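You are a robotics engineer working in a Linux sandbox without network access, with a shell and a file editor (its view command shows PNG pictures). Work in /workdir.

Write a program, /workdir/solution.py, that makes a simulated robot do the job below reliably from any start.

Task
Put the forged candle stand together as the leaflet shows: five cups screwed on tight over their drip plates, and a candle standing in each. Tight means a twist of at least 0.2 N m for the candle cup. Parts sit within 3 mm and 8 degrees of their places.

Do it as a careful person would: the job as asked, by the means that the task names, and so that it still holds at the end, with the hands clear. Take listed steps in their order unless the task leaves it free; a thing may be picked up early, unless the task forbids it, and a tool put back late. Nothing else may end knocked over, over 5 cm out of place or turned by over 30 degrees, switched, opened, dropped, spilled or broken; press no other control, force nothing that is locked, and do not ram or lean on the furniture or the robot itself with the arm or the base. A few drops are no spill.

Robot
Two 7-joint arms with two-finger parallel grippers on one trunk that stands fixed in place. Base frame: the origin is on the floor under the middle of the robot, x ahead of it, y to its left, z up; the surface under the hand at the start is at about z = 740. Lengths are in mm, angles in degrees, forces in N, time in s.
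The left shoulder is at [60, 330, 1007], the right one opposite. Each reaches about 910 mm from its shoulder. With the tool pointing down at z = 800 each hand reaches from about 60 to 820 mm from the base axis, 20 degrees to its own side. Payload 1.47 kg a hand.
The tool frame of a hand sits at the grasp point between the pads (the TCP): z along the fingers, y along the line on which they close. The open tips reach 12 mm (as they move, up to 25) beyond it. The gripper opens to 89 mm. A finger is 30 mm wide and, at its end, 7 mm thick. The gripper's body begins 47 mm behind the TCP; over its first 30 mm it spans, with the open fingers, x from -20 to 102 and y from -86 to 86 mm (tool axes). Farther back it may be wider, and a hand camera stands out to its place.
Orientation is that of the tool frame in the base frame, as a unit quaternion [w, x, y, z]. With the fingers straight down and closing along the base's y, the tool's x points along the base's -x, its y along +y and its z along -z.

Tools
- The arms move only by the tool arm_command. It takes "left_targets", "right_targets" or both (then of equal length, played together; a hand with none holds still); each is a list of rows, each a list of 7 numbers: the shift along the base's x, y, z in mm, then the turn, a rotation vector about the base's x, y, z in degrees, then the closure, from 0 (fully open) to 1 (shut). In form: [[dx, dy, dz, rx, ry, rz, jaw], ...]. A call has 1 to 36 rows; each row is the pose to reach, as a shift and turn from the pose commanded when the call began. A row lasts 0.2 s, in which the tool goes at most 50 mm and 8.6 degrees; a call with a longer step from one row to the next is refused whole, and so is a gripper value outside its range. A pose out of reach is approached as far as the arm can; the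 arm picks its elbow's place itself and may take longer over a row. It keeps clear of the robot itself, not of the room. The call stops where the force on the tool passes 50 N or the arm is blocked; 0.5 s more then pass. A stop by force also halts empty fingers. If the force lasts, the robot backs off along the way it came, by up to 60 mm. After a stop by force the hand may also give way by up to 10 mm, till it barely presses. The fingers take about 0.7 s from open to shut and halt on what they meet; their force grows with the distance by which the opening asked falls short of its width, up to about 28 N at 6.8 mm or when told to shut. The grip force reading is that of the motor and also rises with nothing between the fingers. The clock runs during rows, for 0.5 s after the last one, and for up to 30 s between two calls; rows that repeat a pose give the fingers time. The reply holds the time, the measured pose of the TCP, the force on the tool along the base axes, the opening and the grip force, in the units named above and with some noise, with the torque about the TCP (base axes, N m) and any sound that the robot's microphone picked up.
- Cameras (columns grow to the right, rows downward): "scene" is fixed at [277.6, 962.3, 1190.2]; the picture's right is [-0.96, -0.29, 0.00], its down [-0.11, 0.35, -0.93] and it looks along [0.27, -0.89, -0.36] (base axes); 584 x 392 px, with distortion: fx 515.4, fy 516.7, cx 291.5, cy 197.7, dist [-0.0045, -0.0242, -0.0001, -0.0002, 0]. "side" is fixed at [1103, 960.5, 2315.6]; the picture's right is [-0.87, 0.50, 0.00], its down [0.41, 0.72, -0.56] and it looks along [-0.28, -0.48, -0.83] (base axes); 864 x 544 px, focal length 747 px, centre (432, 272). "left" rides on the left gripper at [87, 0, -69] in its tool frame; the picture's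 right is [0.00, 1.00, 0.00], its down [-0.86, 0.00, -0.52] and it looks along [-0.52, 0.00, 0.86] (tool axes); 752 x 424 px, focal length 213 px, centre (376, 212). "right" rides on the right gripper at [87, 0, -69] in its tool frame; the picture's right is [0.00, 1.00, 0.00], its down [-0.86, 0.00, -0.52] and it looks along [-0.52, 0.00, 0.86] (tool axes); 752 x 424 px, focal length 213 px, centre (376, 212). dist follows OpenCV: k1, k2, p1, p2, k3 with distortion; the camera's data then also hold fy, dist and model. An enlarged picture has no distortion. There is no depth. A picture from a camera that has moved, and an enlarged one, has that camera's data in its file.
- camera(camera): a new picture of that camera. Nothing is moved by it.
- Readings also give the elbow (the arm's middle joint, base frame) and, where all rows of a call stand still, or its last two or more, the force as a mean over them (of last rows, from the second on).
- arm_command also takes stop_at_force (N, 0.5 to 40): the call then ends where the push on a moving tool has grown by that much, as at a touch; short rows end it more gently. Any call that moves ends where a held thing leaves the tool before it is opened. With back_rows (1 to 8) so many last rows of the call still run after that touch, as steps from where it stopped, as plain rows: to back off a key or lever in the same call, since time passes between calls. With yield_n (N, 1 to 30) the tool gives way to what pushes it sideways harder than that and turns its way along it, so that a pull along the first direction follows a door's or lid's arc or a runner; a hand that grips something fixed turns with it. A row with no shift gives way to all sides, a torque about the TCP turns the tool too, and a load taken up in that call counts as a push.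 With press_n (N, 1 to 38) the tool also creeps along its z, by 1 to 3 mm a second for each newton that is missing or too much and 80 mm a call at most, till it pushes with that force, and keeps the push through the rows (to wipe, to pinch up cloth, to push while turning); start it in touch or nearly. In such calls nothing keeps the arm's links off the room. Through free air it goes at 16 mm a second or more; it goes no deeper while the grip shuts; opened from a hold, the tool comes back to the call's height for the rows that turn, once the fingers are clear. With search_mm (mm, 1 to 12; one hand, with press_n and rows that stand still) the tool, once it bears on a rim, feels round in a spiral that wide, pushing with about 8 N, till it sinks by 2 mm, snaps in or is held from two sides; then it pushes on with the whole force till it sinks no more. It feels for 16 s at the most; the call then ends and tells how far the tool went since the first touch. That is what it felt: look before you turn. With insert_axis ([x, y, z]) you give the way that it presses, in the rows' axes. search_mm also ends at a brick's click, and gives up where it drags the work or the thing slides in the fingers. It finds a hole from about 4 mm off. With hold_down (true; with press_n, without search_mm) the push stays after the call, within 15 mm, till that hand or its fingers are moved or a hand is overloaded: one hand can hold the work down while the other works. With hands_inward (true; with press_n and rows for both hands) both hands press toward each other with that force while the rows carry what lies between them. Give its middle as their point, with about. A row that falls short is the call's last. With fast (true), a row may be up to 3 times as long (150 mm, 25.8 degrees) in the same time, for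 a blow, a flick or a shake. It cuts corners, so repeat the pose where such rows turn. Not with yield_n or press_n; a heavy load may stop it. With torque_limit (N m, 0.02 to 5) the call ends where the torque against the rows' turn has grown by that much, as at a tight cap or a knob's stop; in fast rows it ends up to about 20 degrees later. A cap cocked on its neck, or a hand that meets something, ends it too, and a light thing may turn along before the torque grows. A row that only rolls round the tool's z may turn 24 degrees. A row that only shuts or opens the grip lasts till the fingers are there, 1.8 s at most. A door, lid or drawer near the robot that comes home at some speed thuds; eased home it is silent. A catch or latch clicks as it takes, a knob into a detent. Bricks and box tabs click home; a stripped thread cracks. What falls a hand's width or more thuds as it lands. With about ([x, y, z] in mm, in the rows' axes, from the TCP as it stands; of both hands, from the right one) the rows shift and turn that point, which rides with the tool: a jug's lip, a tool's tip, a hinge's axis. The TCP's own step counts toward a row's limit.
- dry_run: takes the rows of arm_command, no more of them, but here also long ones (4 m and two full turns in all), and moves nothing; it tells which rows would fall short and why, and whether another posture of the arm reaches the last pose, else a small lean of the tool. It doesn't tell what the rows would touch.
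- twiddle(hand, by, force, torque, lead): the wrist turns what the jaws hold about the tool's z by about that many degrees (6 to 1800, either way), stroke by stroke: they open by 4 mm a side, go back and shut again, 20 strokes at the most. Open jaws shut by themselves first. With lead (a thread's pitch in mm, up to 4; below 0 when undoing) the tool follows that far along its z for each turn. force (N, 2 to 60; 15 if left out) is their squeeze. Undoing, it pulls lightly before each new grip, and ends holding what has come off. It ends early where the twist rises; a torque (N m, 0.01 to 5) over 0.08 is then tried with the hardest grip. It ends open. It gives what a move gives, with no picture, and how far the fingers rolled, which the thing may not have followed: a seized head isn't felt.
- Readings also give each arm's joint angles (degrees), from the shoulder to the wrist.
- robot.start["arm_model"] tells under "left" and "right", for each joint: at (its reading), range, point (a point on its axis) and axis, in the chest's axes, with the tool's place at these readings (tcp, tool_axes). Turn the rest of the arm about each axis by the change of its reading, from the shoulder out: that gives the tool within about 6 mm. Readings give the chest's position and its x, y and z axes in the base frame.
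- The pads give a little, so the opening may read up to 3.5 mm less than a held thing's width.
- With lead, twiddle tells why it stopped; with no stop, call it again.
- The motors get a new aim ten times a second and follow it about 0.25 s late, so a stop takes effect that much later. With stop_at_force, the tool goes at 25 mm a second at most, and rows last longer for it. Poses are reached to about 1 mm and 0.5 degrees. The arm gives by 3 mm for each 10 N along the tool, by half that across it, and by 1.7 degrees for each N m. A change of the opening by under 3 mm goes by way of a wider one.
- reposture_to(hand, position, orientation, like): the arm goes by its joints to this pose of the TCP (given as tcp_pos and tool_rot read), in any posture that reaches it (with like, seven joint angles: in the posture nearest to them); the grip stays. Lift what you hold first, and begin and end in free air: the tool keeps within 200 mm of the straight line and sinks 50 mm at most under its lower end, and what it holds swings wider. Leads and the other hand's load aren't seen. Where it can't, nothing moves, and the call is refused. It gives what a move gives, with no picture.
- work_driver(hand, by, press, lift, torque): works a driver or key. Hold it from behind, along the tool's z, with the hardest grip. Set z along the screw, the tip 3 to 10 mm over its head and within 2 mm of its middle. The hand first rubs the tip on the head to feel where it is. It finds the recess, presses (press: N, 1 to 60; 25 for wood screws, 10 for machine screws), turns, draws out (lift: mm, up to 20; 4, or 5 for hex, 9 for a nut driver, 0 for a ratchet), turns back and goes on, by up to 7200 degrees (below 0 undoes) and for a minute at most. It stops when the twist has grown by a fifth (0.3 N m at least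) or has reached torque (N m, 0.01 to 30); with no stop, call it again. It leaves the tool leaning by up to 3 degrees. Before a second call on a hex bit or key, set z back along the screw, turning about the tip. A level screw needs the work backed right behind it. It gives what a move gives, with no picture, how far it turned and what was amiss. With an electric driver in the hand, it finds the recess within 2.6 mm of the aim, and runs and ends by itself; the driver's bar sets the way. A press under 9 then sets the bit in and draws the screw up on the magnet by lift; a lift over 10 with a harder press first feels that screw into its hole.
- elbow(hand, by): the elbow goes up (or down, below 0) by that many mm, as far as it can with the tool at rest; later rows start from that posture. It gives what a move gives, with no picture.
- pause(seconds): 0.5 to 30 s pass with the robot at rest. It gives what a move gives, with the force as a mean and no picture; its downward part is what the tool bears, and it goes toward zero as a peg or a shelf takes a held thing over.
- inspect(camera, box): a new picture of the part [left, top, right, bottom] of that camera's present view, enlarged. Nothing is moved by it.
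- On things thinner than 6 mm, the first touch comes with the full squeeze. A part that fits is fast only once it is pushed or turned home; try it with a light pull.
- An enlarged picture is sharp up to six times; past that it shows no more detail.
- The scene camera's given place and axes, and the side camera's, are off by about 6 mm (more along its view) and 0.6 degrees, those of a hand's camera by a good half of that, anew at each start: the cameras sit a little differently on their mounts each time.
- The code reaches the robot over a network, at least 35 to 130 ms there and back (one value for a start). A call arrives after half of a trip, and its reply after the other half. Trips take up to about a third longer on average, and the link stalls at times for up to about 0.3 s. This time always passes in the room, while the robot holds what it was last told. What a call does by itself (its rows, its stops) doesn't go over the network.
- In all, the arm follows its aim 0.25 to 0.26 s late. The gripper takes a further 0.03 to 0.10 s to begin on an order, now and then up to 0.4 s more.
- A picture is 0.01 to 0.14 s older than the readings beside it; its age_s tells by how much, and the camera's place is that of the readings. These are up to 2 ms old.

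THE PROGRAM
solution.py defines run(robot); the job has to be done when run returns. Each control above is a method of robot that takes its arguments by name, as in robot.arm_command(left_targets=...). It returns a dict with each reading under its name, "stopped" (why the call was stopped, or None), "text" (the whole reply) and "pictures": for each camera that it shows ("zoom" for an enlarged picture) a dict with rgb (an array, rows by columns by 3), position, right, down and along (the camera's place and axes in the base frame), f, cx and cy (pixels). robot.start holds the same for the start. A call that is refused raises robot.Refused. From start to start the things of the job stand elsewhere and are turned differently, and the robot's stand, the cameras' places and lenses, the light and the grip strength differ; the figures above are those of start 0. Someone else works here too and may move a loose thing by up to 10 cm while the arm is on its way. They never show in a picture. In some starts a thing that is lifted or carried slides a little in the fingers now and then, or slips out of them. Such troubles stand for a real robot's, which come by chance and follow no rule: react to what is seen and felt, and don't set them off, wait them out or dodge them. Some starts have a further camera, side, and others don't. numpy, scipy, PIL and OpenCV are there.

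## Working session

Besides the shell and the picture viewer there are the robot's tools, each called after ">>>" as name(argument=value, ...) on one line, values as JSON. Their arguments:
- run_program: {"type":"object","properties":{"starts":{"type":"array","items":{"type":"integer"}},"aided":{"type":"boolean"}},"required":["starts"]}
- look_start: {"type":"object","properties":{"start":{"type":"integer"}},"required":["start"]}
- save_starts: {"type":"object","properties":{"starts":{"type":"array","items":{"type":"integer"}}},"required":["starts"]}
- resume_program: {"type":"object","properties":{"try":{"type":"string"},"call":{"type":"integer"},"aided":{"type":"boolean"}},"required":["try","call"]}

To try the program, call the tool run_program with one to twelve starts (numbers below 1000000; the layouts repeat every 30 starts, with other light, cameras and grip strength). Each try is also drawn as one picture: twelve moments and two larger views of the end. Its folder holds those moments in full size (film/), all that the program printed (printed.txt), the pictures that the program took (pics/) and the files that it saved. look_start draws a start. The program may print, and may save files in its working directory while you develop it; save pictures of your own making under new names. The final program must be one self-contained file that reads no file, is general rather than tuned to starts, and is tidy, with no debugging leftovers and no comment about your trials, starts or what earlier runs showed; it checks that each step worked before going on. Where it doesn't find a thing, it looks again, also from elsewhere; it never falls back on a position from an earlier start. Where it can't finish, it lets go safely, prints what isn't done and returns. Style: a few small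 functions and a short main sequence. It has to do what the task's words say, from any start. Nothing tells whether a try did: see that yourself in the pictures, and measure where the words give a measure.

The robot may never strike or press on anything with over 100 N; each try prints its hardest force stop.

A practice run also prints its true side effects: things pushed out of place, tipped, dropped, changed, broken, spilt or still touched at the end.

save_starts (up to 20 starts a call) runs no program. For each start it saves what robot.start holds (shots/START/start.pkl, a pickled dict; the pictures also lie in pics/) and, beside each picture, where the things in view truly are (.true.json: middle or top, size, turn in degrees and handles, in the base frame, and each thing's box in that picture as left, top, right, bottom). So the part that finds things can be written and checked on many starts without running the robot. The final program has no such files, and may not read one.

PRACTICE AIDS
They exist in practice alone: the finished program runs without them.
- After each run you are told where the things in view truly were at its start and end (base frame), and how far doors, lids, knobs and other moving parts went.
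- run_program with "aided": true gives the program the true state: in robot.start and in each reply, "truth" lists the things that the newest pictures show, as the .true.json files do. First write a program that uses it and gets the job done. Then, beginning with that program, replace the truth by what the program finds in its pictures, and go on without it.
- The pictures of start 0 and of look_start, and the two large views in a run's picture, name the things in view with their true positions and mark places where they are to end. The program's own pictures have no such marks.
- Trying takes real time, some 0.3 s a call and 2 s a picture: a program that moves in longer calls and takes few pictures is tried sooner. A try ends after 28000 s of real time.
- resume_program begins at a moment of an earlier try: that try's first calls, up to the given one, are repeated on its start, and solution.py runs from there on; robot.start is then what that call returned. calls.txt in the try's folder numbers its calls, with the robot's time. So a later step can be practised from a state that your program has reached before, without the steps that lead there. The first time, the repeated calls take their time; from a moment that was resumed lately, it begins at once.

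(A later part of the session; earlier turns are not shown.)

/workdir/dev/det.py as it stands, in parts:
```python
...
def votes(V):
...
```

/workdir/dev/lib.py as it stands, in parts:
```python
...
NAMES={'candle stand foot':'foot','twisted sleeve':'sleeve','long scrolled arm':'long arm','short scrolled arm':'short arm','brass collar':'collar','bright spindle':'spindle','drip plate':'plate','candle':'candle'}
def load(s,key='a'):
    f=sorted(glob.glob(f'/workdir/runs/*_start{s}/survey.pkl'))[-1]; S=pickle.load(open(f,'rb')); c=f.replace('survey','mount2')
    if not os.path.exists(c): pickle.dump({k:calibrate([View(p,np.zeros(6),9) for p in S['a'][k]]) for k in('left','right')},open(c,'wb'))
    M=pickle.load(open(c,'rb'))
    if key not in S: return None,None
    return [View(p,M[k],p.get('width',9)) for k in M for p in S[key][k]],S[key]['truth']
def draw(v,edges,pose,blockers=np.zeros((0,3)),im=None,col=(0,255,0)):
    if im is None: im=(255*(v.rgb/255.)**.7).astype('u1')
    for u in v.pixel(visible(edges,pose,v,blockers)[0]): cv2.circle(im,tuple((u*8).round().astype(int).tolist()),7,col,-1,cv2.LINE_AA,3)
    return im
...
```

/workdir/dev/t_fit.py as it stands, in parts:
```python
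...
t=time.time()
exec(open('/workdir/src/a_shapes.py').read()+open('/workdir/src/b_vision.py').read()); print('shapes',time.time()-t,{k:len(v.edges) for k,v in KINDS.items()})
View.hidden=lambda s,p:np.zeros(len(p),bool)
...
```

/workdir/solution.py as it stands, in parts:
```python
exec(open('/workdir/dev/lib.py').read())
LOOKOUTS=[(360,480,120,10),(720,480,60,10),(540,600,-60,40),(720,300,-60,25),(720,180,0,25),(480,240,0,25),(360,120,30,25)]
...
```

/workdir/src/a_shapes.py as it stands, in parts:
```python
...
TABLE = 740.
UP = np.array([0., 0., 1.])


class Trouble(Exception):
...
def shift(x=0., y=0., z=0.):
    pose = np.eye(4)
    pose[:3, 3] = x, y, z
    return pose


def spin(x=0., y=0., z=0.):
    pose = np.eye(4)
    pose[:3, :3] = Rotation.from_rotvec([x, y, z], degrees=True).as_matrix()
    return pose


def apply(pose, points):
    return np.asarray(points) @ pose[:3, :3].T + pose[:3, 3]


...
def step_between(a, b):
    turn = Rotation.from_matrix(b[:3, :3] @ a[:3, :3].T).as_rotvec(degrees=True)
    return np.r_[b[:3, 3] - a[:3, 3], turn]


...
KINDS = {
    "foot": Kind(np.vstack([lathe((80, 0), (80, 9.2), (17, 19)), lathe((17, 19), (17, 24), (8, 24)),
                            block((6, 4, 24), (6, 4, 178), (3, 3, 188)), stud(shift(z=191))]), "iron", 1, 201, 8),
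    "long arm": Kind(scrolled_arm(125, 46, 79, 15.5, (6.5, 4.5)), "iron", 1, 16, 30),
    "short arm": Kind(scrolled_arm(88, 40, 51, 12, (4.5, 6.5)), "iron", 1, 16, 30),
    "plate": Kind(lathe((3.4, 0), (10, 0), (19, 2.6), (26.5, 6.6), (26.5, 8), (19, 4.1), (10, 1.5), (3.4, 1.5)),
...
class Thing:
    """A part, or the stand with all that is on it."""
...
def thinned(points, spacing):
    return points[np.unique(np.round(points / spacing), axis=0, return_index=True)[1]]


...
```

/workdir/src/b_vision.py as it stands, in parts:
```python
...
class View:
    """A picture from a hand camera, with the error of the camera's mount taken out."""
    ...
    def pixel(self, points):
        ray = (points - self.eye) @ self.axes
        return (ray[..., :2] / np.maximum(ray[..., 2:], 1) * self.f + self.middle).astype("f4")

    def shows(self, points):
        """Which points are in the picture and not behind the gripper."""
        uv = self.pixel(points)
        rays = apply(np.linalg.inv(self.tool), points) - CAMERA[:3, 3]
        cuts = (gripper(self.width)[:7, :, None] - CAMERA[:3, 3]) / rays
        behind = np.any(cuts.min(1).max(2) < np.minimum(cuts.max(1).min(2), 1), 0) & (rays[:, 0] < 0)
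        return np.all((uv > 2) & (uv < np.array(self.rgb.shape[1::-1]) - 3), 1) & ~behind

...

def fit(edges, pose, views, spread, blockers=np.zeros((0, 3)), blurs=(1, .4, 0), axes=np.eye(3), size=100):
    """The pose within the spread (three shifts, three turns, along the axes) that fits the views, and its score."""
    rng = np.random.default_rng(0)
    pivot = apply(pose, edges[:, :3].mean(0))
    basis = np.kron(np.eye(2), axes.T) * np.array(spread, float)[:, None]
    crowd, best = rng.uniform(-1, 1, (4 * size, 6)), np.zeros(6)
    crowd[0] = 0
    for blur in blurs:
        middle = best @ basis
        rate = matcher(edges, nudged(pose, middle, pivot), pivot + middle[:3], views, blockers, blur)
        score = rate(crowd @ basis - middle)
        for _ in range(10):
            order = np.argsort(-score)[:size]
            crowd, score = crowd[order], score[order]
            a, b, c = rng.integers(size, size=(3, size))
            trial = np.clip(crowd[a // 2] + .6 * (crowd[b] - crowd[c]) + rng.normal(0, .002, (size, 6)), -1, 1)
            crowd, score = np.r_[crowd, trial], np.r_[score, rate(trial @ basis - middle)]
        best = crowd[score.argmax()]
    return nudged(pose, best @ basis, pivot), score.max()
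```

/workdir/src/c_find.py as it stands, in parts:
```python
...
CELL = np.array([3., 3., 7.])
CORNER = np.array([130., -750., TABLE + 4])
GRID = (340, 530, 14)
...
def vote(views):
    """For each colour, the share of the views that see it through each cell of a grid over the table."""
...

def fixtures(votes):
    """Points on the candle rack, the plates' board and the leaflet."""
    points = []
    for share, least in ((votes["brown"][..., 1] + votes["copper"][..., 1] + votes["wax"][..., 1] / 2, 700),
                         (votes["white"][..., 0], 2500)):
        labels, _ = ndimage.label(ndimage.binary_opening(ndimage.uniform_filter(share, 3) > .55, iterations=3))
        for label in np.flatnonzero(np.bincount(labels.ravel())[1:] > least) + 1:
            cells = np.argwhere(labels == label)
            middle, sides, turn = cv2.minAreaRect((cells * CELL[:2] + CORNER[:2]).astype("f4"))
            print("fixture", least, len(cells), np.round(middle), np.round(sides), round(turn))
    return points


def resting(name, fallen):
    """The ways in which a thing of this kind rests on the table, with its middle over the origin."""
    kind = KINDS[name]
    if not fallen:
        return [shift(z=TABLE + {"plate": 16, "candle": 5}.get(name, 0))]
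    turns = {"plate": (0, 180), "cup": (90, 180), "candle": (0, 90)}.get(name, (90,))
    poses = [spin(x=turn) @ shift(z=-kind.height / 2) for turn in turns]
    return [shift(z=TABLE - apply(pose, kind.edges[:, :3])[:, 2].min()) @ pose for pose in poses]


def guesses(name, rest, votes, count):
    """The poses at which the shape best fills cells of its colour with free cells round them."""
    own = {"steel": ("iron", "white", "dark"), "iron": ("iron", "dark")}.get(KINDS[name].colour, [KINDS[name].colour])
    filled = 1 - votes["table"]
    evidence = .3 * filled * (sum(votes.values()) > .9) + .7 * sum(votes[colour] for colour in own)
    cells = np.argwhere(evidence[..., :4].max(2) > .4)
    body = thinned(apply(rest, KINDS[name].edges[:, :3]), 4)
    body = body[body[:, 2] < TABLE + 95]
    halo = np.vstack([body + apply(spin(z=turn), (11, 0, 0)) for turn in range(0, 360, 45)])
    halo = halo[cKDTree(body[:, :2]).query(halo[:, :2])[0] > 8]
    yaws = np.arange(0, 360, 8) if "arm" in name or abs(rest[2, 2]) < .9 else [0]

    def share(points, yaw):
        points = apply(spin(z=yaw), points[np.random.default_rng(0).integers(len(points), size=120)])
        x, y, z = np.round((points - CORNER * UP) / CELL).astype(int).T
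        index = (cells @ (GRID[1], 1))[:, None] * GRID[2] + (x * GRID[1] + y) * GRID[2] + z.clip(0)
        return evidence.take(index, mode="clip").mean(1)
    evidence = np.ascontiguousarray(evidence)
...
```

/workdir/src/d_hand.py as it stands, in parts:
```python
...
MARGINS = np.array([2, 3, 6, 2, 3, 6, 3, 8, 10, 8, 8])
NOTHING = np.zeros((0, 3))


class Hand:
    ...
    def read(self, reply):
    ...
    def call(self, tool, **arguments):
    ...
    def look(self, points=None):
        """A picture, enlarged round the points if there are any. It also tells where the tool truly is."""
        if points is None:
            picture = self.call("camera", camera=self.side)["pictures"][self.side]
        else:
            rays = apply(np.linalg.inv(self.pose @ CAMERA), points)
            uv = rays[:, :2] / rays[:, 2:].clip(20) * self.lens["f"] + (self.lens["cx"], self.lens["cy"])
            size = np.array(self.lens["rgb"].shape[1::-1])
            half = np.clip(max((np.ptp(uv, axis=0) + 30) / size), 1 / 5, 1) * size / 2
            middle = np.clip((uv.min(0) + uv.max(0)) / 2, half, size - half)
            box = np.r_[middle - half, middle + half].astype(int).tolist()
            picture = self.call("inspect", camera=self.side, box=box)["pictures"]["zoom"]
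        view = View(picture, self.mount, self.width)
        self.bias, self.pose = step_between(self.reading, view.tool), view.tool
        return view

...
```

>>> run_program(starts=[0,1,2,3,4,5,6,7,8,9], aided=true)

```text
start 0: the program crashed; ended at 13 s after 6 calls; force stops 0; side effects: none; picture: runs/015_start0/film.png
truly, at the start (base frame, mm): candle stand foot middle [687.0, 2.0, 840.0], turned -68.0 degrees; twisted sleeve middle [898.0, 204.0, 771.0], turned 28.0 degrees; long scrolled arm middle [771.0, 278.0, 768.0], turned -87.0 degrees; brass collar middle [511.0, 71.0, 753.0], turned -136.0 degrees; short scrolled arm middle [679.0, 440.0, 765.0], turned 91.0 degrees; bright spindle middle [688.0, 252.0, 763.0], turned 15.0 degrees; drip plate middle [585.0, -196.0, 760.0], turned -60.0 degrees; candle middle [521.0, 377.0, 791.0], turned -88.0 degrees; drip plate middle [631.0, -274.0, 760.0], turned -60.0 degrees; candle middle [523.0, 321.0, 791.0], turned -88.0 degrees; drip plate middle [676.0, -351.0, 760.0], turned -60.0 degrees; candle middle [525.0, 265.0, 791.0], turned -88.0 degrees; drip plate middle [677.0, -195.0, 760.0], turned -60.0 degrees; candle middle [527.0, 209.0, 791.0], turned -88.0 degrees; drip plate middle [722.0, -272.0, 760.0], turned -60.0 degrees; candle middle [529.0, 153.0, 791.0], turned -88.0 degrees
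truly, at the end (base frame, mm): candle stand foot middle [687.0, 2.0, 840.0], turned -68.0 degrees; twisted sleeve middle [898.0, 204.0, 771.0], turned 28.0 degrees; long scrolled arm middle [771.0, 278.0, 768.0], turned -87.0 degrees; brass collar middle [511.0, 71.0, 753.0], turned -136.0 degrees; short scrolled arm middle [679.0, 440.0, 765.0], turned 91.0 degrees; bright spindle middle [688.0, 252.0, 763.0], turned 15.0 degrees; drip plate middle [585.0, -196.0, 760.0], turned -60.0 degrees; candle middle [521.0, 377.0, 791.0], turned -88.0 degrees; drip plate middle [631.0, -274.0, 760.0], turned -60.0 degrees; candle middle [523.0, 321.0, 791.0], turned -88.0 degrees; drip plate middle [676.0, -351.0, 760.0], turned -60.0 degrees; candle middle [525.0, 265.0, 791.0], turned -88.0 degrees; drip plate middle [677.0, -195.0, 760.0], turned -60.0 degrees; candle middle [527.0, 209.0, 791.0], turned -88.0 degrees; drip plate middle [722.0, -272.0, 760.0], turned -60.0 degrees; candle middle [529.0, 153.0, 791.0], turned -88.0 degrees
Traceback (most recent call last):
  File "solution.py", line 11, in run
    r=h.call('camera',camera=h.side); S['a'][h.side].append(dict(r['pictures'][h.side],width=h.width))
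  File "<string>", line 450, in call
  File "<string>", line 440, in read
KeyError: 'left_tcp_pos'

start 1: the program crashed; ended at 13 s after 6 calls; force stops 0; side effects: none; picture: runs/015_start1/film.png
truly, at the start (base frame, mm): candle stand foot middle [791.0, 110.0, 840.0], turned -178.0 degrees; twisted sleeve middle [498.0, 43.0, 771.0], turned -47.0 degrees; long scrolled arm middle [937.0, 344.0, 768.0], turned -43.0 degrees; brass collar middle [604.0, 325.0, 753.0], turned 87.0 degrees; short scrolled arm middle [740.0, 350.0, 765.0], turned -91.0 degrees; bright spindle middle [639.0, 199.0, 763.0], turned 106.0 degrees; drip plate middle [700.0, -189.0, 760.0], turned -92.0 degrees; candle middle [402.0, 385.0, 791.0], turned -65.0 degrees; drip plate middle [697.0, -279.0, 760.0], turned -92.0 degrees; candle middle [426.0, 335.0, 791.0], turned -65.0 degrees; drip plate middle [694.0, -369.0, 760.0], turned -92.0 degrees; candle middle [450.0, 284.0, 791.0], turned -65.0 degrees; drip plate middle [778.0, -236.0, 760.0], turned -92.0 degrees; candle middle [473.0, 233.0, 791.0], turned -65.0 degrees; drip plate middle [776.0, -326.0, 760.0], turned -92.0 degrees; candle middle [497.0, 182.0, 791.0], turned -65.0 degrees
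truly, at the end (base frame, mm): candle stand foot middle [791.0, 110.0, 840.0], turned -178.0 degrees; twisted sleeve middle [498.0, 43.0, 771.0], turned -47.0 degrees; long scrolled arm middle [937.0, 344.0, 768.0], turned -43.0 degrees; brass collar middle [604.0, 325.0, 753.0], turned 87.0 degrees; short scrolled arm middle [740.0, 350.0, 765.0], turned -91.0 degrees; bright spindle middle [639.0, 199.0, 763.0], turned 106.0 degrees; drip plate middle [700.0, -189.0, 760.0], turned -92.0 degrees; candle middle [402.0, 385.0, 791.0], turned -65.0 degrees; drip plate middle [697.0, -279.0, 760.0], turned -92.0 degrees; candle middle [426.0, 335.0, 791.0], turned -65.0 degrees; drip plate middle [694.0, -369.0, 760.0], turned -92.0 degrees; candle middle [450.0, 284.0, 791.0], turned -65.0 degrees; drip plate middle [778.0, -236.0, 760.0], turned -92.0 degrees; candle middle [473.0, 233.0, 791.0], turned -65.0 degrees; drip plate middle [776.0, -326.0, 760.0], turned -92.0 degrees; candle middle [497.0, 182.0, 791.0], turned -65.0 degrees
Traceback (most recent call last):
  File "solution.py", line 11, in run
    r=h.call('camera',camera=h.side); S['a'][h.side].append(dict(r['pictures'][h.side],width=h.width))
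  File "<string>", line 450, in call
  File "<string>", line 440, in read
KeyError: 'left_tcp_pos'

start 2: the program crashed; ended at 13 s after 6 calls; force stops 0; side effects: none; picture: runs/015_start2/film.png
truly, at the start (base frame, mm): candle stand foot middle [652.0, 157.0, 840.0], turned 94.0 degrees; twisted sleeve middle [674.0, 590.0, 771.0], turned -167.0 degrees; long scrolled arm middle [902.0, 215.0, 768.0], turned -152.0 degrees; brass collar middle [611.0, 312.0, 753.0], turned -21.0 degrees; short scrolled arm middle [687.0, 453.0, 765.0], turned -92.0 degrees; bright spindle middle [487.0, 239.0, 763.0], turned -80.0 degrees; drip plate middle [721.0, -32.0, 760.0], turned -108.0 degrees; candle middle [497.0, 575.0, 791.0], turned -83.0 degrees; drip plate middle [692.0, -118.0, 760.0], turned -108.0 degrees; candle middle [504.0, 520.0, 791.0], turned -83.0 degrees; drip plate middle [664.0, -203.0, 760.0], turned -108.0 degrees; candle middle [510.0, 464.0, 791.0], turned -83.0 degrees; drip plate middle [783.0, -100.0, 760.0], turned -108.0 degrees; candle middle [517.0, 408.0, 791.0], turned -83.0 degrees; drip plate middle [754.0, -185.0, 760.0], turned -108.0 degrees; candle middle [523.0, 353.0, 791.0], turned -83.0 degrees
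truly, at the end (base frame, mm): candle stand foot middle [652.0, 157.0, 840.0], turned 94.0 degrees; twisted sleeve middle [674.0, 590.0, 771.0], turned -167.0 degrees; long scrolled arm middle [902.0, 215.0, 768.0], turned -152.0 degrees; brass collar middle [611.0, 312.0, 753.0], turned -21.0 degrees; short scrolled arm middle [687.0, 453.0, 765.0], turned -92.0 degrees; bright spindle middle [487.0, 239.0, 763.0], turned -80.0 degrees; drip plate middle [721.0, -32.0, 760.0], turned -108.0 degrees; candle middle [497.0, 575.0, 791.0], turned -83.0 degrees; drip plate middle [692.0, -118.0, 760.0], turned -108.0 degrees; candle middle [504.0, 520.0, 791.0], turned -83.0 degrees; drip plate middle [664.0, -203.0, 760.0], turned -108.0 degrees; candle middle [510.0, 464.0, 791.0], turned -83.0 degrees; drip plate middle [783.0, -100.0, 760.0], turned -108.0 degrees; candle middle [517.0, 408.0, 791.0], turned -83.0 degrees; drip plate middle [754.0, -185.0, 760.0], turned -108.0 degrees; candle middle [523.0, 353.0, 791.0], turned -83.0 degrees
Traceback (most recent call last):
  File "solution.py", line 11, in run
    r=h.call('camera',camera=h.side); S['a'][h.side].append(dict(r['pictures'][h.side],width=h.width))
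  File "<string>", line 450, in call
  File "<string>", line 440, in read
KeyError: 'left_tcp_pos'

start 3: the program crashed; ended at 13 s after 6 calls; force stops 0; side effects: none; picture: runs/015_start3/film.png
truly, at the start (base frame, mm): candle stand foot middle [687.0, 111.0, 840.0], turned 35.0 degrees; twisted sleeve middle [599.0, 603.0, 771.0], turned 129.0 degrees; long scrolled arm middle [886.0, 373.0, 768.0], turned -17.0 degrees; brass collar middle [537.0, 508.0, 753.0], turned -111.0 degrees; short scrolled arm middle [899.0, 193.0, 765.0], turned -62.0 degrees; bright spindle middle [700.0, 306.0, 763.0], turned -2.0 degrees; drip plate middle [700.0, -51.0, 760.0], turned -108.0 degrees; candle middle [398.0, 447.0, 791.0], turned -83.0 degrees; drip plate middle [671.0, -136.0, 760.0], turned -108.0 degrees; candle middle [405.0, 391.0, 791.0], turned -83.0 degrees; drip plate middle [643.0, -221.0, 760.0], turned -108.0 degrees; candle middle [412.0, 336.0, 791.0], turned -83.0 degrees; drip plate middle [762.0, -119.0, 760.0], turned -108.0 degrees; candle middle [419.0, 280.0, 791.0], turned -83.0 degrees; drip plate middle [733.0, -204.0, 760.0], turned -108.0 degrees; candle middle [426.0, 224.0, 791.0], turned -83.0 degrees
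truly, at the end (base frame, mm): candle stand foot middle [687.0, 111.0, 840.0], turned 35.0 degrees; twisted sleeve middle [599.0, 603.0, 771.0], turned 129.0 degrees; long scrolled arm middle [886.0, 373.0, 768.0], turned -17.0 degrees; brass collar middle [537.0, 508.0, 753.0], turned -111.0 degrees; short scrolled arm middle [899.0, 193.0, 765.0], turned -62.0 degrees; bright spindle middle [700.0, 306.0, 763.0], turned -2.0 degrees; drip plate middle [700.0, -51.0, 760.0], turned -108.0 degrees; candle middle [398.0, 447.0, 791.0], turned -83.0 degrees; drip plate middle [671.0, -136.0, 760.0], turned -108.0 degrees; candle middle [405.0, 391.0, 791.0], turned -83.0 degrees; drip plate middle [643.0, -221.0, 760.0], turned -108.0 degrees; candle middle [412.0, 336.0, 791.0], turned -83.0 degrees; drip plate middle [762.0, -119.0, 760.0], turned -108.0 degrees; candle middle [419.0, 280.0, 791.0], turned -83.0 degrees; drip plate middle [733.0, -204.0, 760.0], turned -108.0 degrees; candle middle [426.0, 224.0, 791.0], turned -83.0 degrees
Traceback (most recent call last):
  File "solution.py", line 11, in run
    r=h.call('camera',camera=h.side); S['a'][h.side].append(dict(r['pictures'][h.side],width=h.width))
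  File "<string>", line 450, in call
  File "<string>", line 440, in read
KeyError: 'left_tcp_pos'

start 4: the program crashed; ended at 13 s after 6 calls; force stops 0; side effects: none; picture: runs/015_start4/film.png
truly, at the start (base frame, mm): candle stand foot middle [653.0, 112.0, 840.0], turned -164.0 degrees; twisted sleeve middle [646.0, 412.0, 771.0], turned 76.0 degrees; long scrolled arm middle [765.0, 380.0, 768.0], turned -89.0 degrees; brass collar middle [395.0, 363.0, 753.0], turned -76.0 degrees; short scrolled arm middle [706.0, 438.0, 765.0], turned -89.0 degrees; bright spindle middle [821.0, 253.0, 763.0], turned -65.0 degrees; drip plate middle [687.0, -80.0, 760.0], turned -100.0 degrees; candle middle [545.0, 507.0, 791.0], turned -91.0 degrees; drip plate middle [671.0, -169.0, 760.0], turned -100.0 degrees; candle middle [544.0, 451.0, 791.0], turned -91.0 degrees; drip plate middle [655.0, -257.0, 760.0], turned -100.0 degrees; candle middle [543.0, 395.0, 791.0], turned -91.0 degrees; drip plate middle [758.0, -139.0, 760.0], turned -100.0 degrees; candle middle [542.0, 339.0, 791.0], turned -91.0 degrees; drip plate middle [741.0, -228.0, 760.0], turned -100.0 degrees; candle middle [541.0, 283.0, 791.0], turned -91.0 degrees
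truly, at the end (base frame, mm): candle stand foot middle [653.0, 112.0, 840.0], turned -164.0 degrees; twisted sleeve middle [646.0, 412.0, 771.0], turned 76.0 degrees; long scrolled arm middle [765.0, 380.0, 768.0], turned -89.0 degrees; brass collar middle [395.0, 363.0, 753.0], turned -76.0 degrees; short scrolled arm middle [706.0, 438.0, 765.0], turned -89.0 degrees; bright spindle middle [821.0, 253.0, 763.0], turned -65.0 degrees; drip plate middle [687.0, -80.0, 760.0], turned -100.0 degrees; candle middle [545.0, 507.0, 791.0], turned -91.0 degrees; drip plate middle [671.0, -169.0, 760.0], turned -100.0 degrees; candle middle [544.0, 451.0, 791.0], turned -91.0 degrees; drip plate middle [655.0, -257.0, 760.0], turned -100.0 degrees; candle middle [543.0, 395.0, 791.0], turned -91.0 degrees; drip plate middle [758.0, -139.0, 760.0], turned -100.0 degrees; candle middle [542.0, 339.0, 791.0], turned -91.0 degrees; drip plate middle [741.0, -228.0, 760.0], turned -100.0 degrees; candle middle [541.0, 283.0, 791.0], turned -91.0 degrees
Traceback (most recent call last):
  File "solution.py", line 11, in run
    r=h.call('camera',camera=h.side); S['a'][h.side].append(dict(r['pictures'][h.side],width=h.width))
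  File "<string>", line 450, in call
  File "<string>", line 440, in read
KeyError: 'left_tcp_pos'

start 5: the program crashed; ended at 13 s after 6 calls; force stops 0; side effects: none; picture: runs/015_start5/film.png
truly, at the start (base frame, mm): candle stand foot middle [676.0, 1.0, 840.0], turned 144.0 degrees; twisted sleeve middle [503.0, -44.0, 771.0], turned -177.0 degrees; long scrolled arm middle [866.0, 119.0, 768.0], turned 97.0 degrees; brass collar middle [459.0, 340.0, 753.0], turned -77.0 degrees; short scrolled arm middle [676.0, 259.0, 765.0], turned 58.0 degrees; bright spindle middle [687.0, 403.0, 763.0], turned -71.0 degrees; drip plate middle [690.0, -188.0, 760.0], turned -82.0 degrees; candle middle [525.0, 432.0, 791.0], turned -90.0 degrees; drip plate middle [703.0, -277.0, 760.0], turned -82.0 degrees; candle middle [525.0, 376.0, 791.0], turned -90.0 degrees; drip plate middle [715.0, -366.0, 760.0], turned -82.0 degrees; candle middle [525.0, 320.0, 791.0], turned -90.0 degrees; drip plate middle [775.0, -221.0, 760.0], turned -82.0 degrees; candle middle [525.0, 264.0, 791.0], turned -90.0 degrees; drip plate middle [788.0, -310.0, 760.0], turned -82.0 degrees; candle middle [525.0, 208.0, 791.0], turned -90.0 degrees
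truly, at the end (base frame, mm): candle stand foot middle [676.0, 1.0, 840.0], turned 144.0 degrees; twisted sleeve middle [503.0, -44.0, 771.0], turned -177.0 degrees; long scrolled arm middle [866.0, 119.0, 768.0], turned 97.0 degrees; brass collar middle [459.0, 340.0, 753.0], turned -77.0 degrees; short scrolled arm middle [676.0, 259.0, 765.0], turned 58.0 degrees; bright spindle middle [687.0, 403.0, 763.0], turned -71.0 degrees; drip plate middle [690.0, -188.0, 760.0], turned -82.0 degrees; candle middle [525.0, 432.0, 791.0], turned -90.0 degrees; drip plate middle [703.0, -277.0, 760.0], turned -82.0 degrees; candle middle [525.0, 376.0, 791.0], turned -90.0 degrees; drip plate middle [715.0, -366.0, 760.0], turned -82.0 degrees; candle middle [525.0, 320.0, 791.0], turned -90.0 degrees; drip plate middle [775.0, -221.0, 760.0], turned -82.0 degrees; candle middle [525.0, 264.0, 791.0], turned -90.0 degrees; drip plate middle [788.0, -310.0, 760.0], turned -82.0 degrees; candle middle [525.0, 208.0, 791.0], turned -90.0 degrees
Traceback (most recent call last):
  File "solution.py", line 11, in run
    r=h.call('camera',camera=h.side); S['a'][h.side].append(dict(r['pictures'][h.side],width=h.width))
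  File "<string>", line 450, in call
  File "<string>", line 440, in read
KeyError: 'left_tcp_pos'

start 6: the program crashed; ended at 14 s after 6 calls; force stops 0; side effects: none; picture: runs/015_start6/film.png
truly, at the start (base frame, mm): candle stand foot middle [754.0, 64.0, 840.0], turned -180.0 degrees; twisted sleeve middle [768.0, 248.0, 771.0], turned -9.0 degrees; long scrolled arm middle [822.0, 335.0, 768.0], turned 180.0 degrees; brass collar middle [584.0, 85.0, 753.0], turned -42.0 degrees; short scrolled arm middle [647.0, 490.0, 765.0], turned 89.0 degrees; bright spindle middle [445.0, 348.0, 763.0], turned -76.0 degrees; drip plate middle [627.0, -71.0, 760.0], turned -86.0 degrees; candle middle [513.0, 444.0, 791.0], turned -85.0 degrees; drip plate middle [634.0, -161.0, 760.0], turned -86.0 degrees; candle middle [518.0, 388.0, 791.0], turned -85.0 degrees; drip plate middle [641.0, -251.0, 760.0], turned -86.0 degrees; candle middle [523.0, 332.0, 791.0], turned -85.0 degrees; drip plate middle [710.0, -110.0, 760.0], turned -86.0 degrees; candle middle [528.0, 276.0, 791.0], turned -85.0 degrees; drip plate middle [717.0, -200.0, 760.0], turned -86.0 degrees; candle middle [533.0, 220.0, 791.0], turned -85.0 degrees
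truly, at the end (base frame, mm): candle stand foot middle [754.0, 64.0, 840.0], turned -180.0 degrees; twisted sleeve middle [768.0, 248.0, 771.0], turned -9.0 degrees; long scrolled arm middle [822.0, 335.0, 768.0], turned 180.0 degrees; brass collar middle [584.0, 85.0, 753.0], turned -42.0 degrees; short scrolled arm middle [647.0, 490.0, 765.0], turned 89.0 degrees; bright spindle middle [445.0, 348.0, 763.0], turned -76.0 degrees; drip plate middle [627.0, -71.0, 760.0], turned -86.0 degrees; candle middle [513.0, 444.0, 791.0], turned -85.0 degrees; drip plate middle [634.0, -161.0, 760.0], turned -86.0 degrees; candle middle [518.0, 388.0, 791.0], turned -85.0 degrees; drip plate middle [641.0, -251.0, 760.0], turned -86.0 degrees; candle middle [523.0, 332.0, 791.0], turned -85.0 degrees; drip plate middle [710.0, -110.0, 760.0], turned -86.0 degrees; candle middle [528.0, 276.0, 791.0], turned -85.0 degrees; drip plate middle [717.0, -200.0, 760.0], turned -86.0 degrees; candle middle [533.0, 220.0, 791.0], turned -85.0 degrees
Traceback (most recent call last):
  File "solution.py", line 11, in run
    r=h.call('camera',camera=h.side); S['a'][h.side].append(dict(r['pictures'][h.side],width=h.width))
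  File "<string>", line 450, in call
  File "<string>", line 440, in read
KeyError: 'left_tcp_pos'

start 7: the program crashed; ended at 13 s after 6 calls; force stops 0; side effects: none; picture: runs/015_start7/film.png
truly, at the start (base frame, mm): candle stand foot middle [586.0, 27.0, 840.0], turned 167.0 degrees; twisted sleeve middle [744.0, 49.0, 771.0], turned 78.0 degrees; long scrolled arm middle [826.0, 263.0, 768.0], turned 91.0 degrees; brass collar middle [610.0, 189.0, 753.0], turned -153.0 degrees; short scrolled arm middle [659.0, 374.0, 765.0], turned 119.0 degrees; bright spindle middle [593.0, 504.0, 763.0], turned 27.0 degrees; drip plate middle [548.0, -146.0, 760.0], turned -89.0 degrees; candle middle [396.0, 357.0, 791.0], turned -79.0 degrees; drip plate middle [550.0, -236.0, 760.0], turned -89.0 degrees; candle middle [407.0, 302.0, 791.0], turned -79.0 degrees; drip plate middle [552.0, -326.0, 760.0], turned -89.0 degrees; candle middle [418.0, 247.0, 791.0], turned -79.0 degrees; drip plate middle [629.0, -189.0, 760.0], turned -89.0 degrees; candle middle [429.0, 192.0, 791.0], turned -79.0 degrees; drip plate middle [631.0, -279.0, 760.0], turned -89.0 degrees; candle middle [440.0, 137.0, 791.0], turned -79.0 degrees
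truly, at the end (base frame, mm): candle stand foot middle [586.0, 27.0, 840.0], turned 167.0 degrees; twisted sleeve middle [744.0, 49.0, 771.0], turned 78.0 degrees; long scrolled arm middle [826.0, 263.0, 768.0], turned 91.0 degrees; brass collar middle [610.0, 189.0, 753.0], turned -153.0 degrees; short scrolled arm middle [659.0, 374.0, 765.0], turned 119.0 degrees; bright spindle middle [593.0, 504.0, 763.0], turned 27.0 degrees; drip plate middle [548.0, -146.0, 760.0], turned -89.0 degrees; candle middle [396.0, 357.0, 791.0], turned -79.0 degrees; drip plate middle [550.0, -236.0, 760.0], turned -89.0 degrees; candle middle [407.0, 302.0, 791.0], turned -79.0 degrees; drip plate middle [552.0, -326.0, 760.0], turned -89.0 degrees; candle middle [418.0, 247.0, 791.0], turned -79.0 degrees; drip plate middle [629.0, -189.0, 760.0], turned -89.0 degrees; candle middle [429.0, 192.0, 791.0], turned -79.0 degrees; drip plate middle [631.0, -279.0, 760.0], turned -89.0 degrees; candle middle [440.0, 137.0, 791.0], turned -79.0 degrees
Traceback (most recent call last):
  File "solution.py", line 11, in run
    r=h.call('camera',camera=h.side); S['a'][h.side].append(dict(r['pictures'][h.side],width=h.width))
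  File "<string>", line 450, in call
  File "<string>", line 440, in read
KeyError: 'left_tcp_pos'

start 8: the program crashed; ended at 13 s after 6 calls; force stops 0; side effects: none; picture: runs/015_start8/film.png
truly, at the start (base frame, mm): candle stand foot middle [704.0, -42.0, 840.0], turned 18.0 degrees; twisted sleeve middle [536.0, -39.0, 771.0], turned 177.0 degrees; long scrolled arm middle [698.0, 418.0, 768.0], turned -97.0 degrees; brass collar middle [512.0, 80.0, 753.0], turned 0.0 degrees; short scrolled arm middle [814.0, 180.0, 765.0], turned -76.0 degrees; bright spindle middle [647.0, 226.0, 763.0], turned -143.0 degrees; drip plate middle [654.0, -218.0, 760.0], turned -74.0 degrees; candle middle [441.0, 408.0, 791.0], turned -70.0 degrees; drip plate middle [679.0, -305.0, 760.0], turned -74.0 degrees; candle middle [460.0, 356.0, 791.0], turned -70.0 degrees; drip plate middle [705.0, -391.0, 760.0], turned -74.0 degrees; candle middle [479.0, 303.0, 791.0], turned -70.0 degrees; drip plate middle [743.0, -239.0, 760.0], turned -74.0 degrees; candle middle [498.0, 250.0, 791.0], turned -70.0 degrees; drip plate middle [769.0, -325.0, 760.0], turned -74.0 degrees; candle middle [517.0, 198.0, 791.0], turned -70.0 degrees
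truly, at the end (base frame, mm): candle stand foot middle [704.0, -42.0, 840.0], turned 18.0 degrees; twisted sleeve middle [536.0, -39.0, 771.0], turned 177.0 degrees; long scrolled arm middle [698.0, 418.0, 768.0], turned -97.0 degrees; brass collar middle [512.0, 80.0, 753.0], turned 0.0 degrees; short scrolled arm middle [814.0, 180.0, 765.0], turned -76.0 degrees; bright spindle middle [647.0, 226.0, 763.0], turned -143.0 degrees; drip plate middle [654.0, -218.0, 760.0], turned -74.0 degrees; candle middle [441.0, 408.0, 791.0], turned -70.0 degrees; drip plate middle [679.0, -305.0, 760.0], turned -74.0 degrees; candle middle [460.0, 356.0, 791.0], turned -70.0 degrees; drip plate middle [705.0, -391.0, 760.0], turned -74.0 degrees; candle middle [479.0, 303.0, 791.0], turned -70.0 degrees; drip plate middle [743.0, -239.0, 760.0], turned -74.0 degrees; candle middle [498.0, 250.0, 791.0], turned -70.0 degrees; drip plate middle [769.0, -325.0, 760.0], turned -74.0 degrees; candle middle [517.0, 198.0, 791.0], turned -70.0 degrees
Traceback (most recent call last):
  File "solution.py", line 11, in run
    r=h.call('camera',camera=h.side); S['a'][h.side].append(dict(r['pictures'][h.side],width=h.width))
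  File "<string>", line 450, in call
  File "<string>", line 440, in read
KeyError: 'left_tcp_pos'

start 9: the program crashed; ended at 13 s after 6 calls; force stops 0; side effects: none; picture: runs/015_start9/film.png
truly, at the start (base frame, mm): candle stand foot middle [737.0, -33.0, 840.0], turned -91.0 degrees; twisted sleeve middle [703.0, 152.0, 771.0], turned -115.0 degrees; long scrolled arm middle [814.0, 260.0, 768.0], turned 115.0 degrees; brass collar middle [522.0, -73.0, 753.0], turned -134.0 degrees; short scrolled arm middle [563.0, 339.0, 765.0], turned -110.0 degrees; bright spindle middle [664.0, 331.0, 763.0], turned -179.0 degrees; drip plate middle [568.0, -208.0, 760.0], turned -79.0 degrees; candle middle [410.0, 329.0, 791.0], turned -81.0 degrees; drip plate middle [585.0, -296.0, 760.0], turned -79.0 degrees; candle middle [419.0, 273.0, 791.0], turned -81.0 degrees; drip plate middle [601.0, -384.0, 760.0], turned -79.0 degrees; candle middle [427.0, 218.0, 791.0], turned -81.0 degrees; drip plate middle [655.0, -237.0, 760.0], turned -79.0 degrees; candle middle [436.0, 163.0, 791.0], turned -81.0 degrees; drip plate middle [672.0, -325.0, 760.0], turned -79.0 degrees; candle middle [444.0, 107.0, 791.0], turned -81.0 degrees
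truly, at the end (base frame, mm): candle stand foot middle [737.0, -33.0, 840.0], turned -91.0 degrees; twisted sleeve middle [703.0, 152.0, 771.0], turned -115.0 degrees; long scrolled arm middle [814.0, 260.0, 768.0], turned 115.0 degrees; brass collar middle [522.0, -73.0, 753.0], turned -134.0 degrees; short scrolled arm middle [563.0, 339.0, 765.0], turned -110.0 degrees; bright spindle middle [664.0, 331.0, 763.0], turned -179.0 degrees; drip plate middle [568.0, -208.0, 760.0], turned -79.0 degrees; candle middle [410.0, 329.0, 791.0], turned -81.0 degrees; drip plate middle [585.0, -296.0, 760.0], turned -79.0 degrees; candle middle [419.0, 273.0, 791.0], turned -81.0 degrees; drip plate middle [601.0, -384.0, 760.0], turned -79.0 degrees; candle middle [427.0, 218.0, 791.0], turned -81.0 degrees; drip plate middle [655.0, -237.0, 760.0], turned -79.0 degrees; candle middle [436.0, 163.0, 791.0], turned -81.0 degrees; drip plate middle [672.0, -325.0, 760.0], turned -79.0 degrees; candle middle [444.0, 107.0, 791.0], turned -81.0 degrees
Traceback (most recent call last):
  File "solution.py", line 11, in run
    r=h.call('camera',camera=h.side); S['a'][h.side].append(dict(r['pictures'][h.side],width=h.width))
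  File "<string>", line 450, in call
  File "<string>", line 440, in read
KeyError: 'left_tcp_pos'
```

View /tmp/m.png

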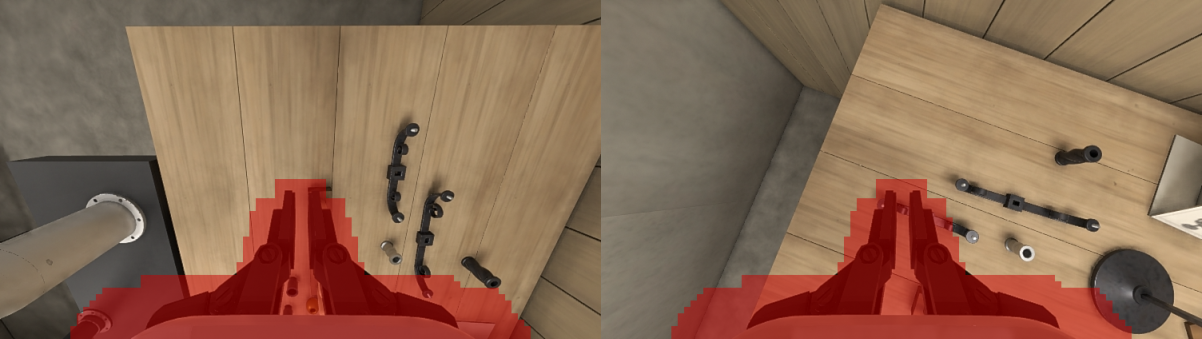

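```bash
cd /workdir; python3 - <<'E'
s=open('src/d_hand.py').read()
s=s.replace('self.call("camera", camera=self.side)','self.robot.camera(camera=self.side)').replace('self.call("inspect", camera=self.side, box=box)','self.robot.inspect(camera=self.side, box=box)')
open('src/d_hand.py','w').write(s)
s=open('src/c_find.py').read()
a=s.index('def fixtures'); 
s=s[:a]+'''def fixtures(votes):
    """Points on the candle rack, on the plates' board and round the leaflet."""
    points = [NOTHING]
    wood = votes["brown"][..., 1] + votes["copper"][..., 1] + votes["wax"][..., 1] / 2
    for share, least in ((wood, 700), (votes["white"][..., 0], 2500)):
        labels, _ = ndimage.label(ndimage.binary_opening(ndimage.uniform_filter(share, 3) > .55, iterations=3))
        for label in np.flatnonzero(np.bincount(labels.ravel())[1:] > least) + 1:
            spots = np.argwhere(labels == label) * CELL[:2] + CORNER[:2]
            middle, sides, turn = cv2.minAreaRect(spots.astype("f4"))
            x, y = np.array(sides) / 2 - 3
            height = 260 if share is not wood else 22 if min(sides) < 90 else 8
            box = np.mgrid[-x:x:40j, -y:y:40j, height:0:-20].reshape(3, -1).T
            box = box[(box[:, 2] == height) | (abs(box[:, :2]) > (x - 1, y - 1)).any(1)]
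            points.append(apply(shift(*middle, TABLE) @ spin(z=turn), box))
    return np.vstack(points)


def resting(name):
    """The ways in which such a thing rests over the origin: first as it is laid out, then as it may fall."""
    turns = {"foot": (), "plate": (0, 180), "cup": (90, 180), "candle": (0, 90)}.get(name, (90,))
    fallen = [spin(x=turn) @ shift(z=-KINDS[name].height / 2) for turn in turns]
    return [shift(z=TABLE + {"plate": 16, "candle": 5}.get(name, 0)),
            *(shift(z=TABLE - apply(pose, KINDS[name].edges[:, :3])[:, 2].min()) @ pose for pose in fallen)]


def guesses(name, rest, votes, count):
    """The poses at which the shape best fills cells of its colour and has other cells round it."""
    own = {"steel": ("iron", "white", "dark"), "iron": ("iron", "dark")}.get(KINDS[name].colour, [KINDS[name].colour])
    evidence = np.ascontiguousarray(.2 * (sum(votes.values()) - votes["table"]) + .8 * sum(votes[c] for c in own))
    body = thinned(apply(rest, KINDS[name].edges[:, :3]), 4)
    body = body[body[:, 2] < TABLE + 95]
    halo = np.vstack([body + apply(spin(z=turn), (11, 0, 0)) for turn in range(0, 360, 45)])
    halo = halo[cKDTree(body[:, :2]).query(halo[:, :2])[0] > 8]
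    cells = np.argwhere(evidence[..., :8].max(2) > .5)
    yaws = np.arange(0, 360, 8) if "arm" in name or abs(rest[2, 2]) < .9 else [0]

    def share(points, yaw):
        points = apply(spin(z=yaw), points[np.random.default_rng(0).integers(len(points), size=120)])
        x, y, z = np.round((points - CORNER * UP) / CELL).astype(int).T
        index = (cells @ (GRID[1], 1))[:, None] * GRID[2] + (x * GRID[1] + y) * GRID[2] + z.clip(0)
        return evidence.take(index, mode="clip").mean(1)
    scores = np.array([share(body, yaw) - .6 * share(halo, yaw) for yaw in yaws])
    best, found = scores.max(0), []
    while len(found) < count and best.max(initial=0) > .1:
        index = best.argmax()
        turned = spin(z=yaws[scores[:, index].argmax()]) @ rest
        found.append((best[index], shift(*cells[index] * CELL[:2] + CORNER[:2]) @ turned))
        best[np.linalg.norm(cells - cells[index], axis=1) < 7] = 0
    return found


def nearest_views(views, point, count=5):
    return sorted((view for view in views if view.shows(point[None])[0]),
                  key=lambda view: np.linalg.norm(view.eye - point))[:count]


def erase(votes, points):
    """Takes what lies under or over the points out of the votes."""
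    covered = np.zeros(GRID[:2], bool)
    covered[tuple(np.round((points - CORNER) / CELL).astype(int)[:, :2].clip(0, np.array(GRID[:2]) - 1).T)] = True
    covered = ndimage.binary_dilation(ndimage.binary_fill_holes(ndimage.binary_dilation(covered, iterations=2)))
    for share in votes.values():
        share[covered] = 0


def search(views, votes, wanted, known):
    """The wanted things, by name and number, as far as the views show them beside the known ones."""
    found = []
    for fallen, least in ((False, .9), (False, .7), (True, .5)):
        rated = []
        for name, number in wanted.items():
            missing = number - sum(thing.name == name for thing in found)
            for way, rest in enumerate(resting(name)[:None if fallen else 1] * (missing > 0)):
                for fill, pose in guesses(name, rest, votes, missing + 2):
                    turn = 90 if name == "foot" else 10 * ("arm" in name or abs(rest[2, 2]) < .9)
                    pose, score = fit(KINDS[name].edges, pose, nearest_views(views, pose[:3, 3]),
                                      (7, 7, 4 * fallen, 15 * fallen, 15 * fallen, turn), blurs=(2, 0), size=50)
                    rated.append((score + fill / 2, name, pose))
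                    LOG.append((fallen, name, way, pose[:3, 3].round(), round(score, 2), round(float(fill), 2)))
        for score, name, pose in sorted(rated, key=lambda entry: -entry[0]):
            thing = Thing(name, pose)
            others = cKDTree(np.vstack([NOTHING, *(other.points() for other in known + found)]))
            if (score > least and sum(other.name == name for other in found) < wanted[name]
                    and np.mean(others.query(thing.points())[0] < 4) < .15):
                found.append(thing)
                thing.score = score
                erase(votes, thing.points()[thing.points()[:, 2] < TABLE + 110])
    return found
'''
open('src/c_find.py','w').write(s)
s=open('src/d_hand.py').read().replace('NOTHING = np.zeros((0, 3))\n','');open('src/d_hand.py','w').write(s)
s=open('src/a_shapes.py').read().replace('UP = np.array([0., 0., 1.])\n','UP = np.array([0., 0., 1.])\nNOTHING = np.zeros((0, 3))\n');open('src/a_shapes.py','w').write(s)
s=open('src/b_vision.py').read().replace('blockers=np.zeros((0, 3))','blockers=NOTHING');open('src/b_vision.py','w').write(s)
E
echo "LOG=[]" >> dev/lib.py
cat > dev/t_search.py <<'E'
exec(open('/workdir/dev/lib.py').read())
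key=sys.argv[1]
for s in map(int,sys.argv[2:]):
    V,T=load(s,key)
    if V is None: continue
    t=time.time(); votes=vote(V); fx=fixtures(votes); LOG.clear()
    F=search(V,votes,{k:v.count for k,v in KINDS.items()},[]); t=time.time()-t
    pickle.dump(([(f.name,f.pose) for f in F],fx),open(f'/tmp/found_{key}{s}.pkl','wb'))
    out=[]
    for tr in T:
        if tr['name'] not in NAMES: continue
        n=NAMES[tr['name']]; c=np.array(tr['centre']); d=[np.linalg.norm(((f.points().min(0)+f.points().max(0))/2-c)[:2]) for f in F if f.name==n]
        if min(d,default=99)>6: out.append(f"MISS {n} {c} tilt {tr['tilt']} d={min(d,default=999):.0f} "+str([l for l in LOG if l[1]==n and np.linalg.norm((l[3]-c)[:2])<55][-3:]).replace('np.float64','').replace('array',''))
    print(s,f'{t:.0f}s',len(F),' '.join(f"{n[:4]}:{min([f.score for f in F if f.name==n],default=0):.2f}" for n in KINDS),'cups',sum(f.name=='cup' for f in F),*out,sep='\n   ' if 0 else ' ')
E
(python3 dev/t_search.py a 0 1 2 3 4 5 > /tmp/o1 2>&1 & python3 dev/t_search.py a 6 7 8 9 10 11 > /tmp/o2 2>&1; wait); cat /tmp/o1 /tmp/o2
```

```text
0 38s 21 foot:1.29 long:1.08 shor:1.02 plat:1.33 cand:0.70 coll:1.38 slee:1.37 cup:1.25 spin:0.59 cups 5 MISS spindle [688. 252. 763.] tilt 0 d=661 []
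1 34s 21 foot:1.31 long:1.01 shor:1.06 plat:1.29 cand:0.73 coll:1.19 slee:1.43 cup:1.27 spin:0.56 cups 5 MISS spindle [639. 199. 763.] tilt 0 d=385 []
2 26s 21 foot:1.27 long:1.04 shor:1.00 plat:1.32 cand:0.81 coll:1.39 slee:1.45 cup:1.28 spin:1.03 cups 5
3 34s 21 foot:1.24 long:1.10 shor:0.95 plat:1.24 cand:0.75 coll:1.36 slee:1.52 cup:1.30 spin:0.60 cups 5 MISS spindle [700. 306. 763.] tilt 0 d=654 []
4 33s 21 foot:1.05 long:1.10 shor:0.96 plat:1.37 cand:0.81 coll:1.26 slee:1.38 cup:1.20 spin:0.57 cups 5 MISS foot [653. 112. 840.] tilt 0 d=83 [] MISS spindle [821. 253. 763.] tilt 0 d=625 []
5 34s 21 foot:1.34 long:1.11 shor:1.13 plat:1.41 cand:0.74 coll:1.43 slee:1.56 cup:1.33 spin:0.58 cups 5 MISS spindle [687. 403. 763.] tilt 0 d=544 []
6 27s 21 foot:1.26 long:0.97 shor:1.03 plat:1.34 cand:0.69 coll:1.29 slee:1.34 cup:1.26 spin:1.36 cups 5 MISS candle [533. 220. 791.] tilt 0 d=8 [(True, 'candle', 1, ([539., 235., 745.]), (0.42), 0.53), (True, 'candle', 2, ([543., 213., 736.]), (0.2), 0.39), (True, 'candle', 2, ([559., 190., 755.]), (0.19), 0.36)]
7 29s 21 foot:1.43 long:1.11 shor:1.01 plat:1.26 cand:0.65 coll:1.39 slee:1.39 cup:1.37 spin:1.25 cups 5 MISS candle [429. 192. 791.] tilt 0 d=6 [(True, 'candle', 1, ([415., 173., 744.]), (0.35), 0.4), (True, 'candle', 2, ([397., 222., 770.]), (0.21), 0.41), (True, 'candle', 2, ([437., 190., 750.]), (0.16), 0.4)]
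8 31s 21 foot:1.26 long:1.05 shor:1.04 plat:1.32 cand:0.80 coll:1.41 slee:1.43 cup:1.27 spin:0.55 cups 5 MISS spindle [647. 226. 763.] tilt 0 d=732 []
9 34s 21 foot:1.22 long:1.09 shor:0.95 plat:1.32 cand:0.75 coll:1.41 slee:1.36 cup:1.25 spin:0.55 cups 5 MISS spindle [664. 331. 763.] tilt 0 d=881 [] MISS candle [427. 218. 791.] tilt 0 d=8 [(True, 'candle', 1, ([416., 232., 745.]), (0.49), 0.56), (True, 'candle', 2, ([434., 216., 771.]), (0.17), 0.43), (True, 'candle', 2, ([439., 186., 749.]), (0.19), 0.4)]
10 27s 21 foot:1.43 long:1.12 shor:1.04 plat:1.37 cand:0.79 coll:1.50 slee:1.49 cup:1.30 spin:1.17 cups 5
11 24s 21 foot:1.36 long:1.13 shor:1.07 plat:1.36 cand:0.72 coll:1.38 slee:1.54 cup:1.37 spin:1.11 cups 5
```

```bash
cd /workdir; cat > /tmp/t4.py <<'E'
exec(open('/workdir/dev/lib.py').read())
S=pickle.load(open('/workdir/runs/012_start16/survey.pkl','rb')); M=pickle.load(open('/tmp/M16.pkl','rb'))
V=[View(p,np.r_[M[p['side']][:3],np.degrees(M[p['side']][3:6]/200)],89) for p in S['shots']]
ims=[]
for kind,ks,p in(('candle',[15,17],(470,533,745)),('cup',[34,36],(545,-116,740)),('plate',[37,40],(655,-230,756)),('spindle',[13,14],(545,393,740))):
    vs=[V[k] for k in ks]; E=KINDS[kind].edges
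    pose,sc=fit(E,shift(*p),vs,[8,8,0,0,0,0]); print(kind,pose[:3,3],sc)
    for v in vs:
        p1,s1=fit(E,pose,[v],[2,2,3,4,4,0]); print('   ',step_between(pose,p1),round(s1,2),v.f,v.rgb.shape)
        im=draw(v,E,pose); uv=v.pixel(apply(pose,E[:,:3])); c=(uv.min(0)+uv.max(0))/2; k=min(360/np.ptp(uv,axis=0).max(),3)
        ims.append(cv2.warpAffine(im,np.array([[k,0,188-k*c[0]],[0,k,188-k*c[1]]]),(376,376),flags=2))
cv2.imwrite('/tmp/m.png',np.vstack([np.hstack(ims[:4]),np.hstack(ims[4:])])[...,::-1])
E
python3 /tmp/t4.py
```

```text
candle [468.66 533.19 745.  ] 0.5109568498452013
    [-4.17 -0.77  3.1  -0.62  4.    0.  ] 0.79 665.0 (424, 752, 3)
    [-4.51 -0.03  0.53 -0.01  4.    0.  ] 0.63 665.0 (424, 752, 3)
cup [ 545.91 -117.24  740.  ] 0.7195747887215963
    [-1.18 -0.21  0.98 -0.29  2.07  0.  ] 1.19 1273.0 (424, 752, 3)
    [ 0.11  1.2  -0.22  0.37 -0.06  0.  ] 1.0 1273.0 (424, 752, 3)
plate [ 654.16 -230.17  756.  ] 0.883314761369588
    [-0.17 -0.14  1.54 -0.78 -3.63  0.  ] 1.34 952.0 (424, 752, 3)
    [ 0.24 -0.56  0.37  0.17 -0.1   0.  ] 1.08 960.4 (424, 752, 3)
spindle [545.2  392.42 740.  ] 0.7308549195589226
    [ 0.02 -0.09  0.15  0.06 -0.6   0.  ] 0.86 1273.0 (424, 752, 3)
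    [ 1.77 -0.03  0.8  -0.01 -0.37  0.  ] 1.03 1273.0 (424, 752, 3)
```

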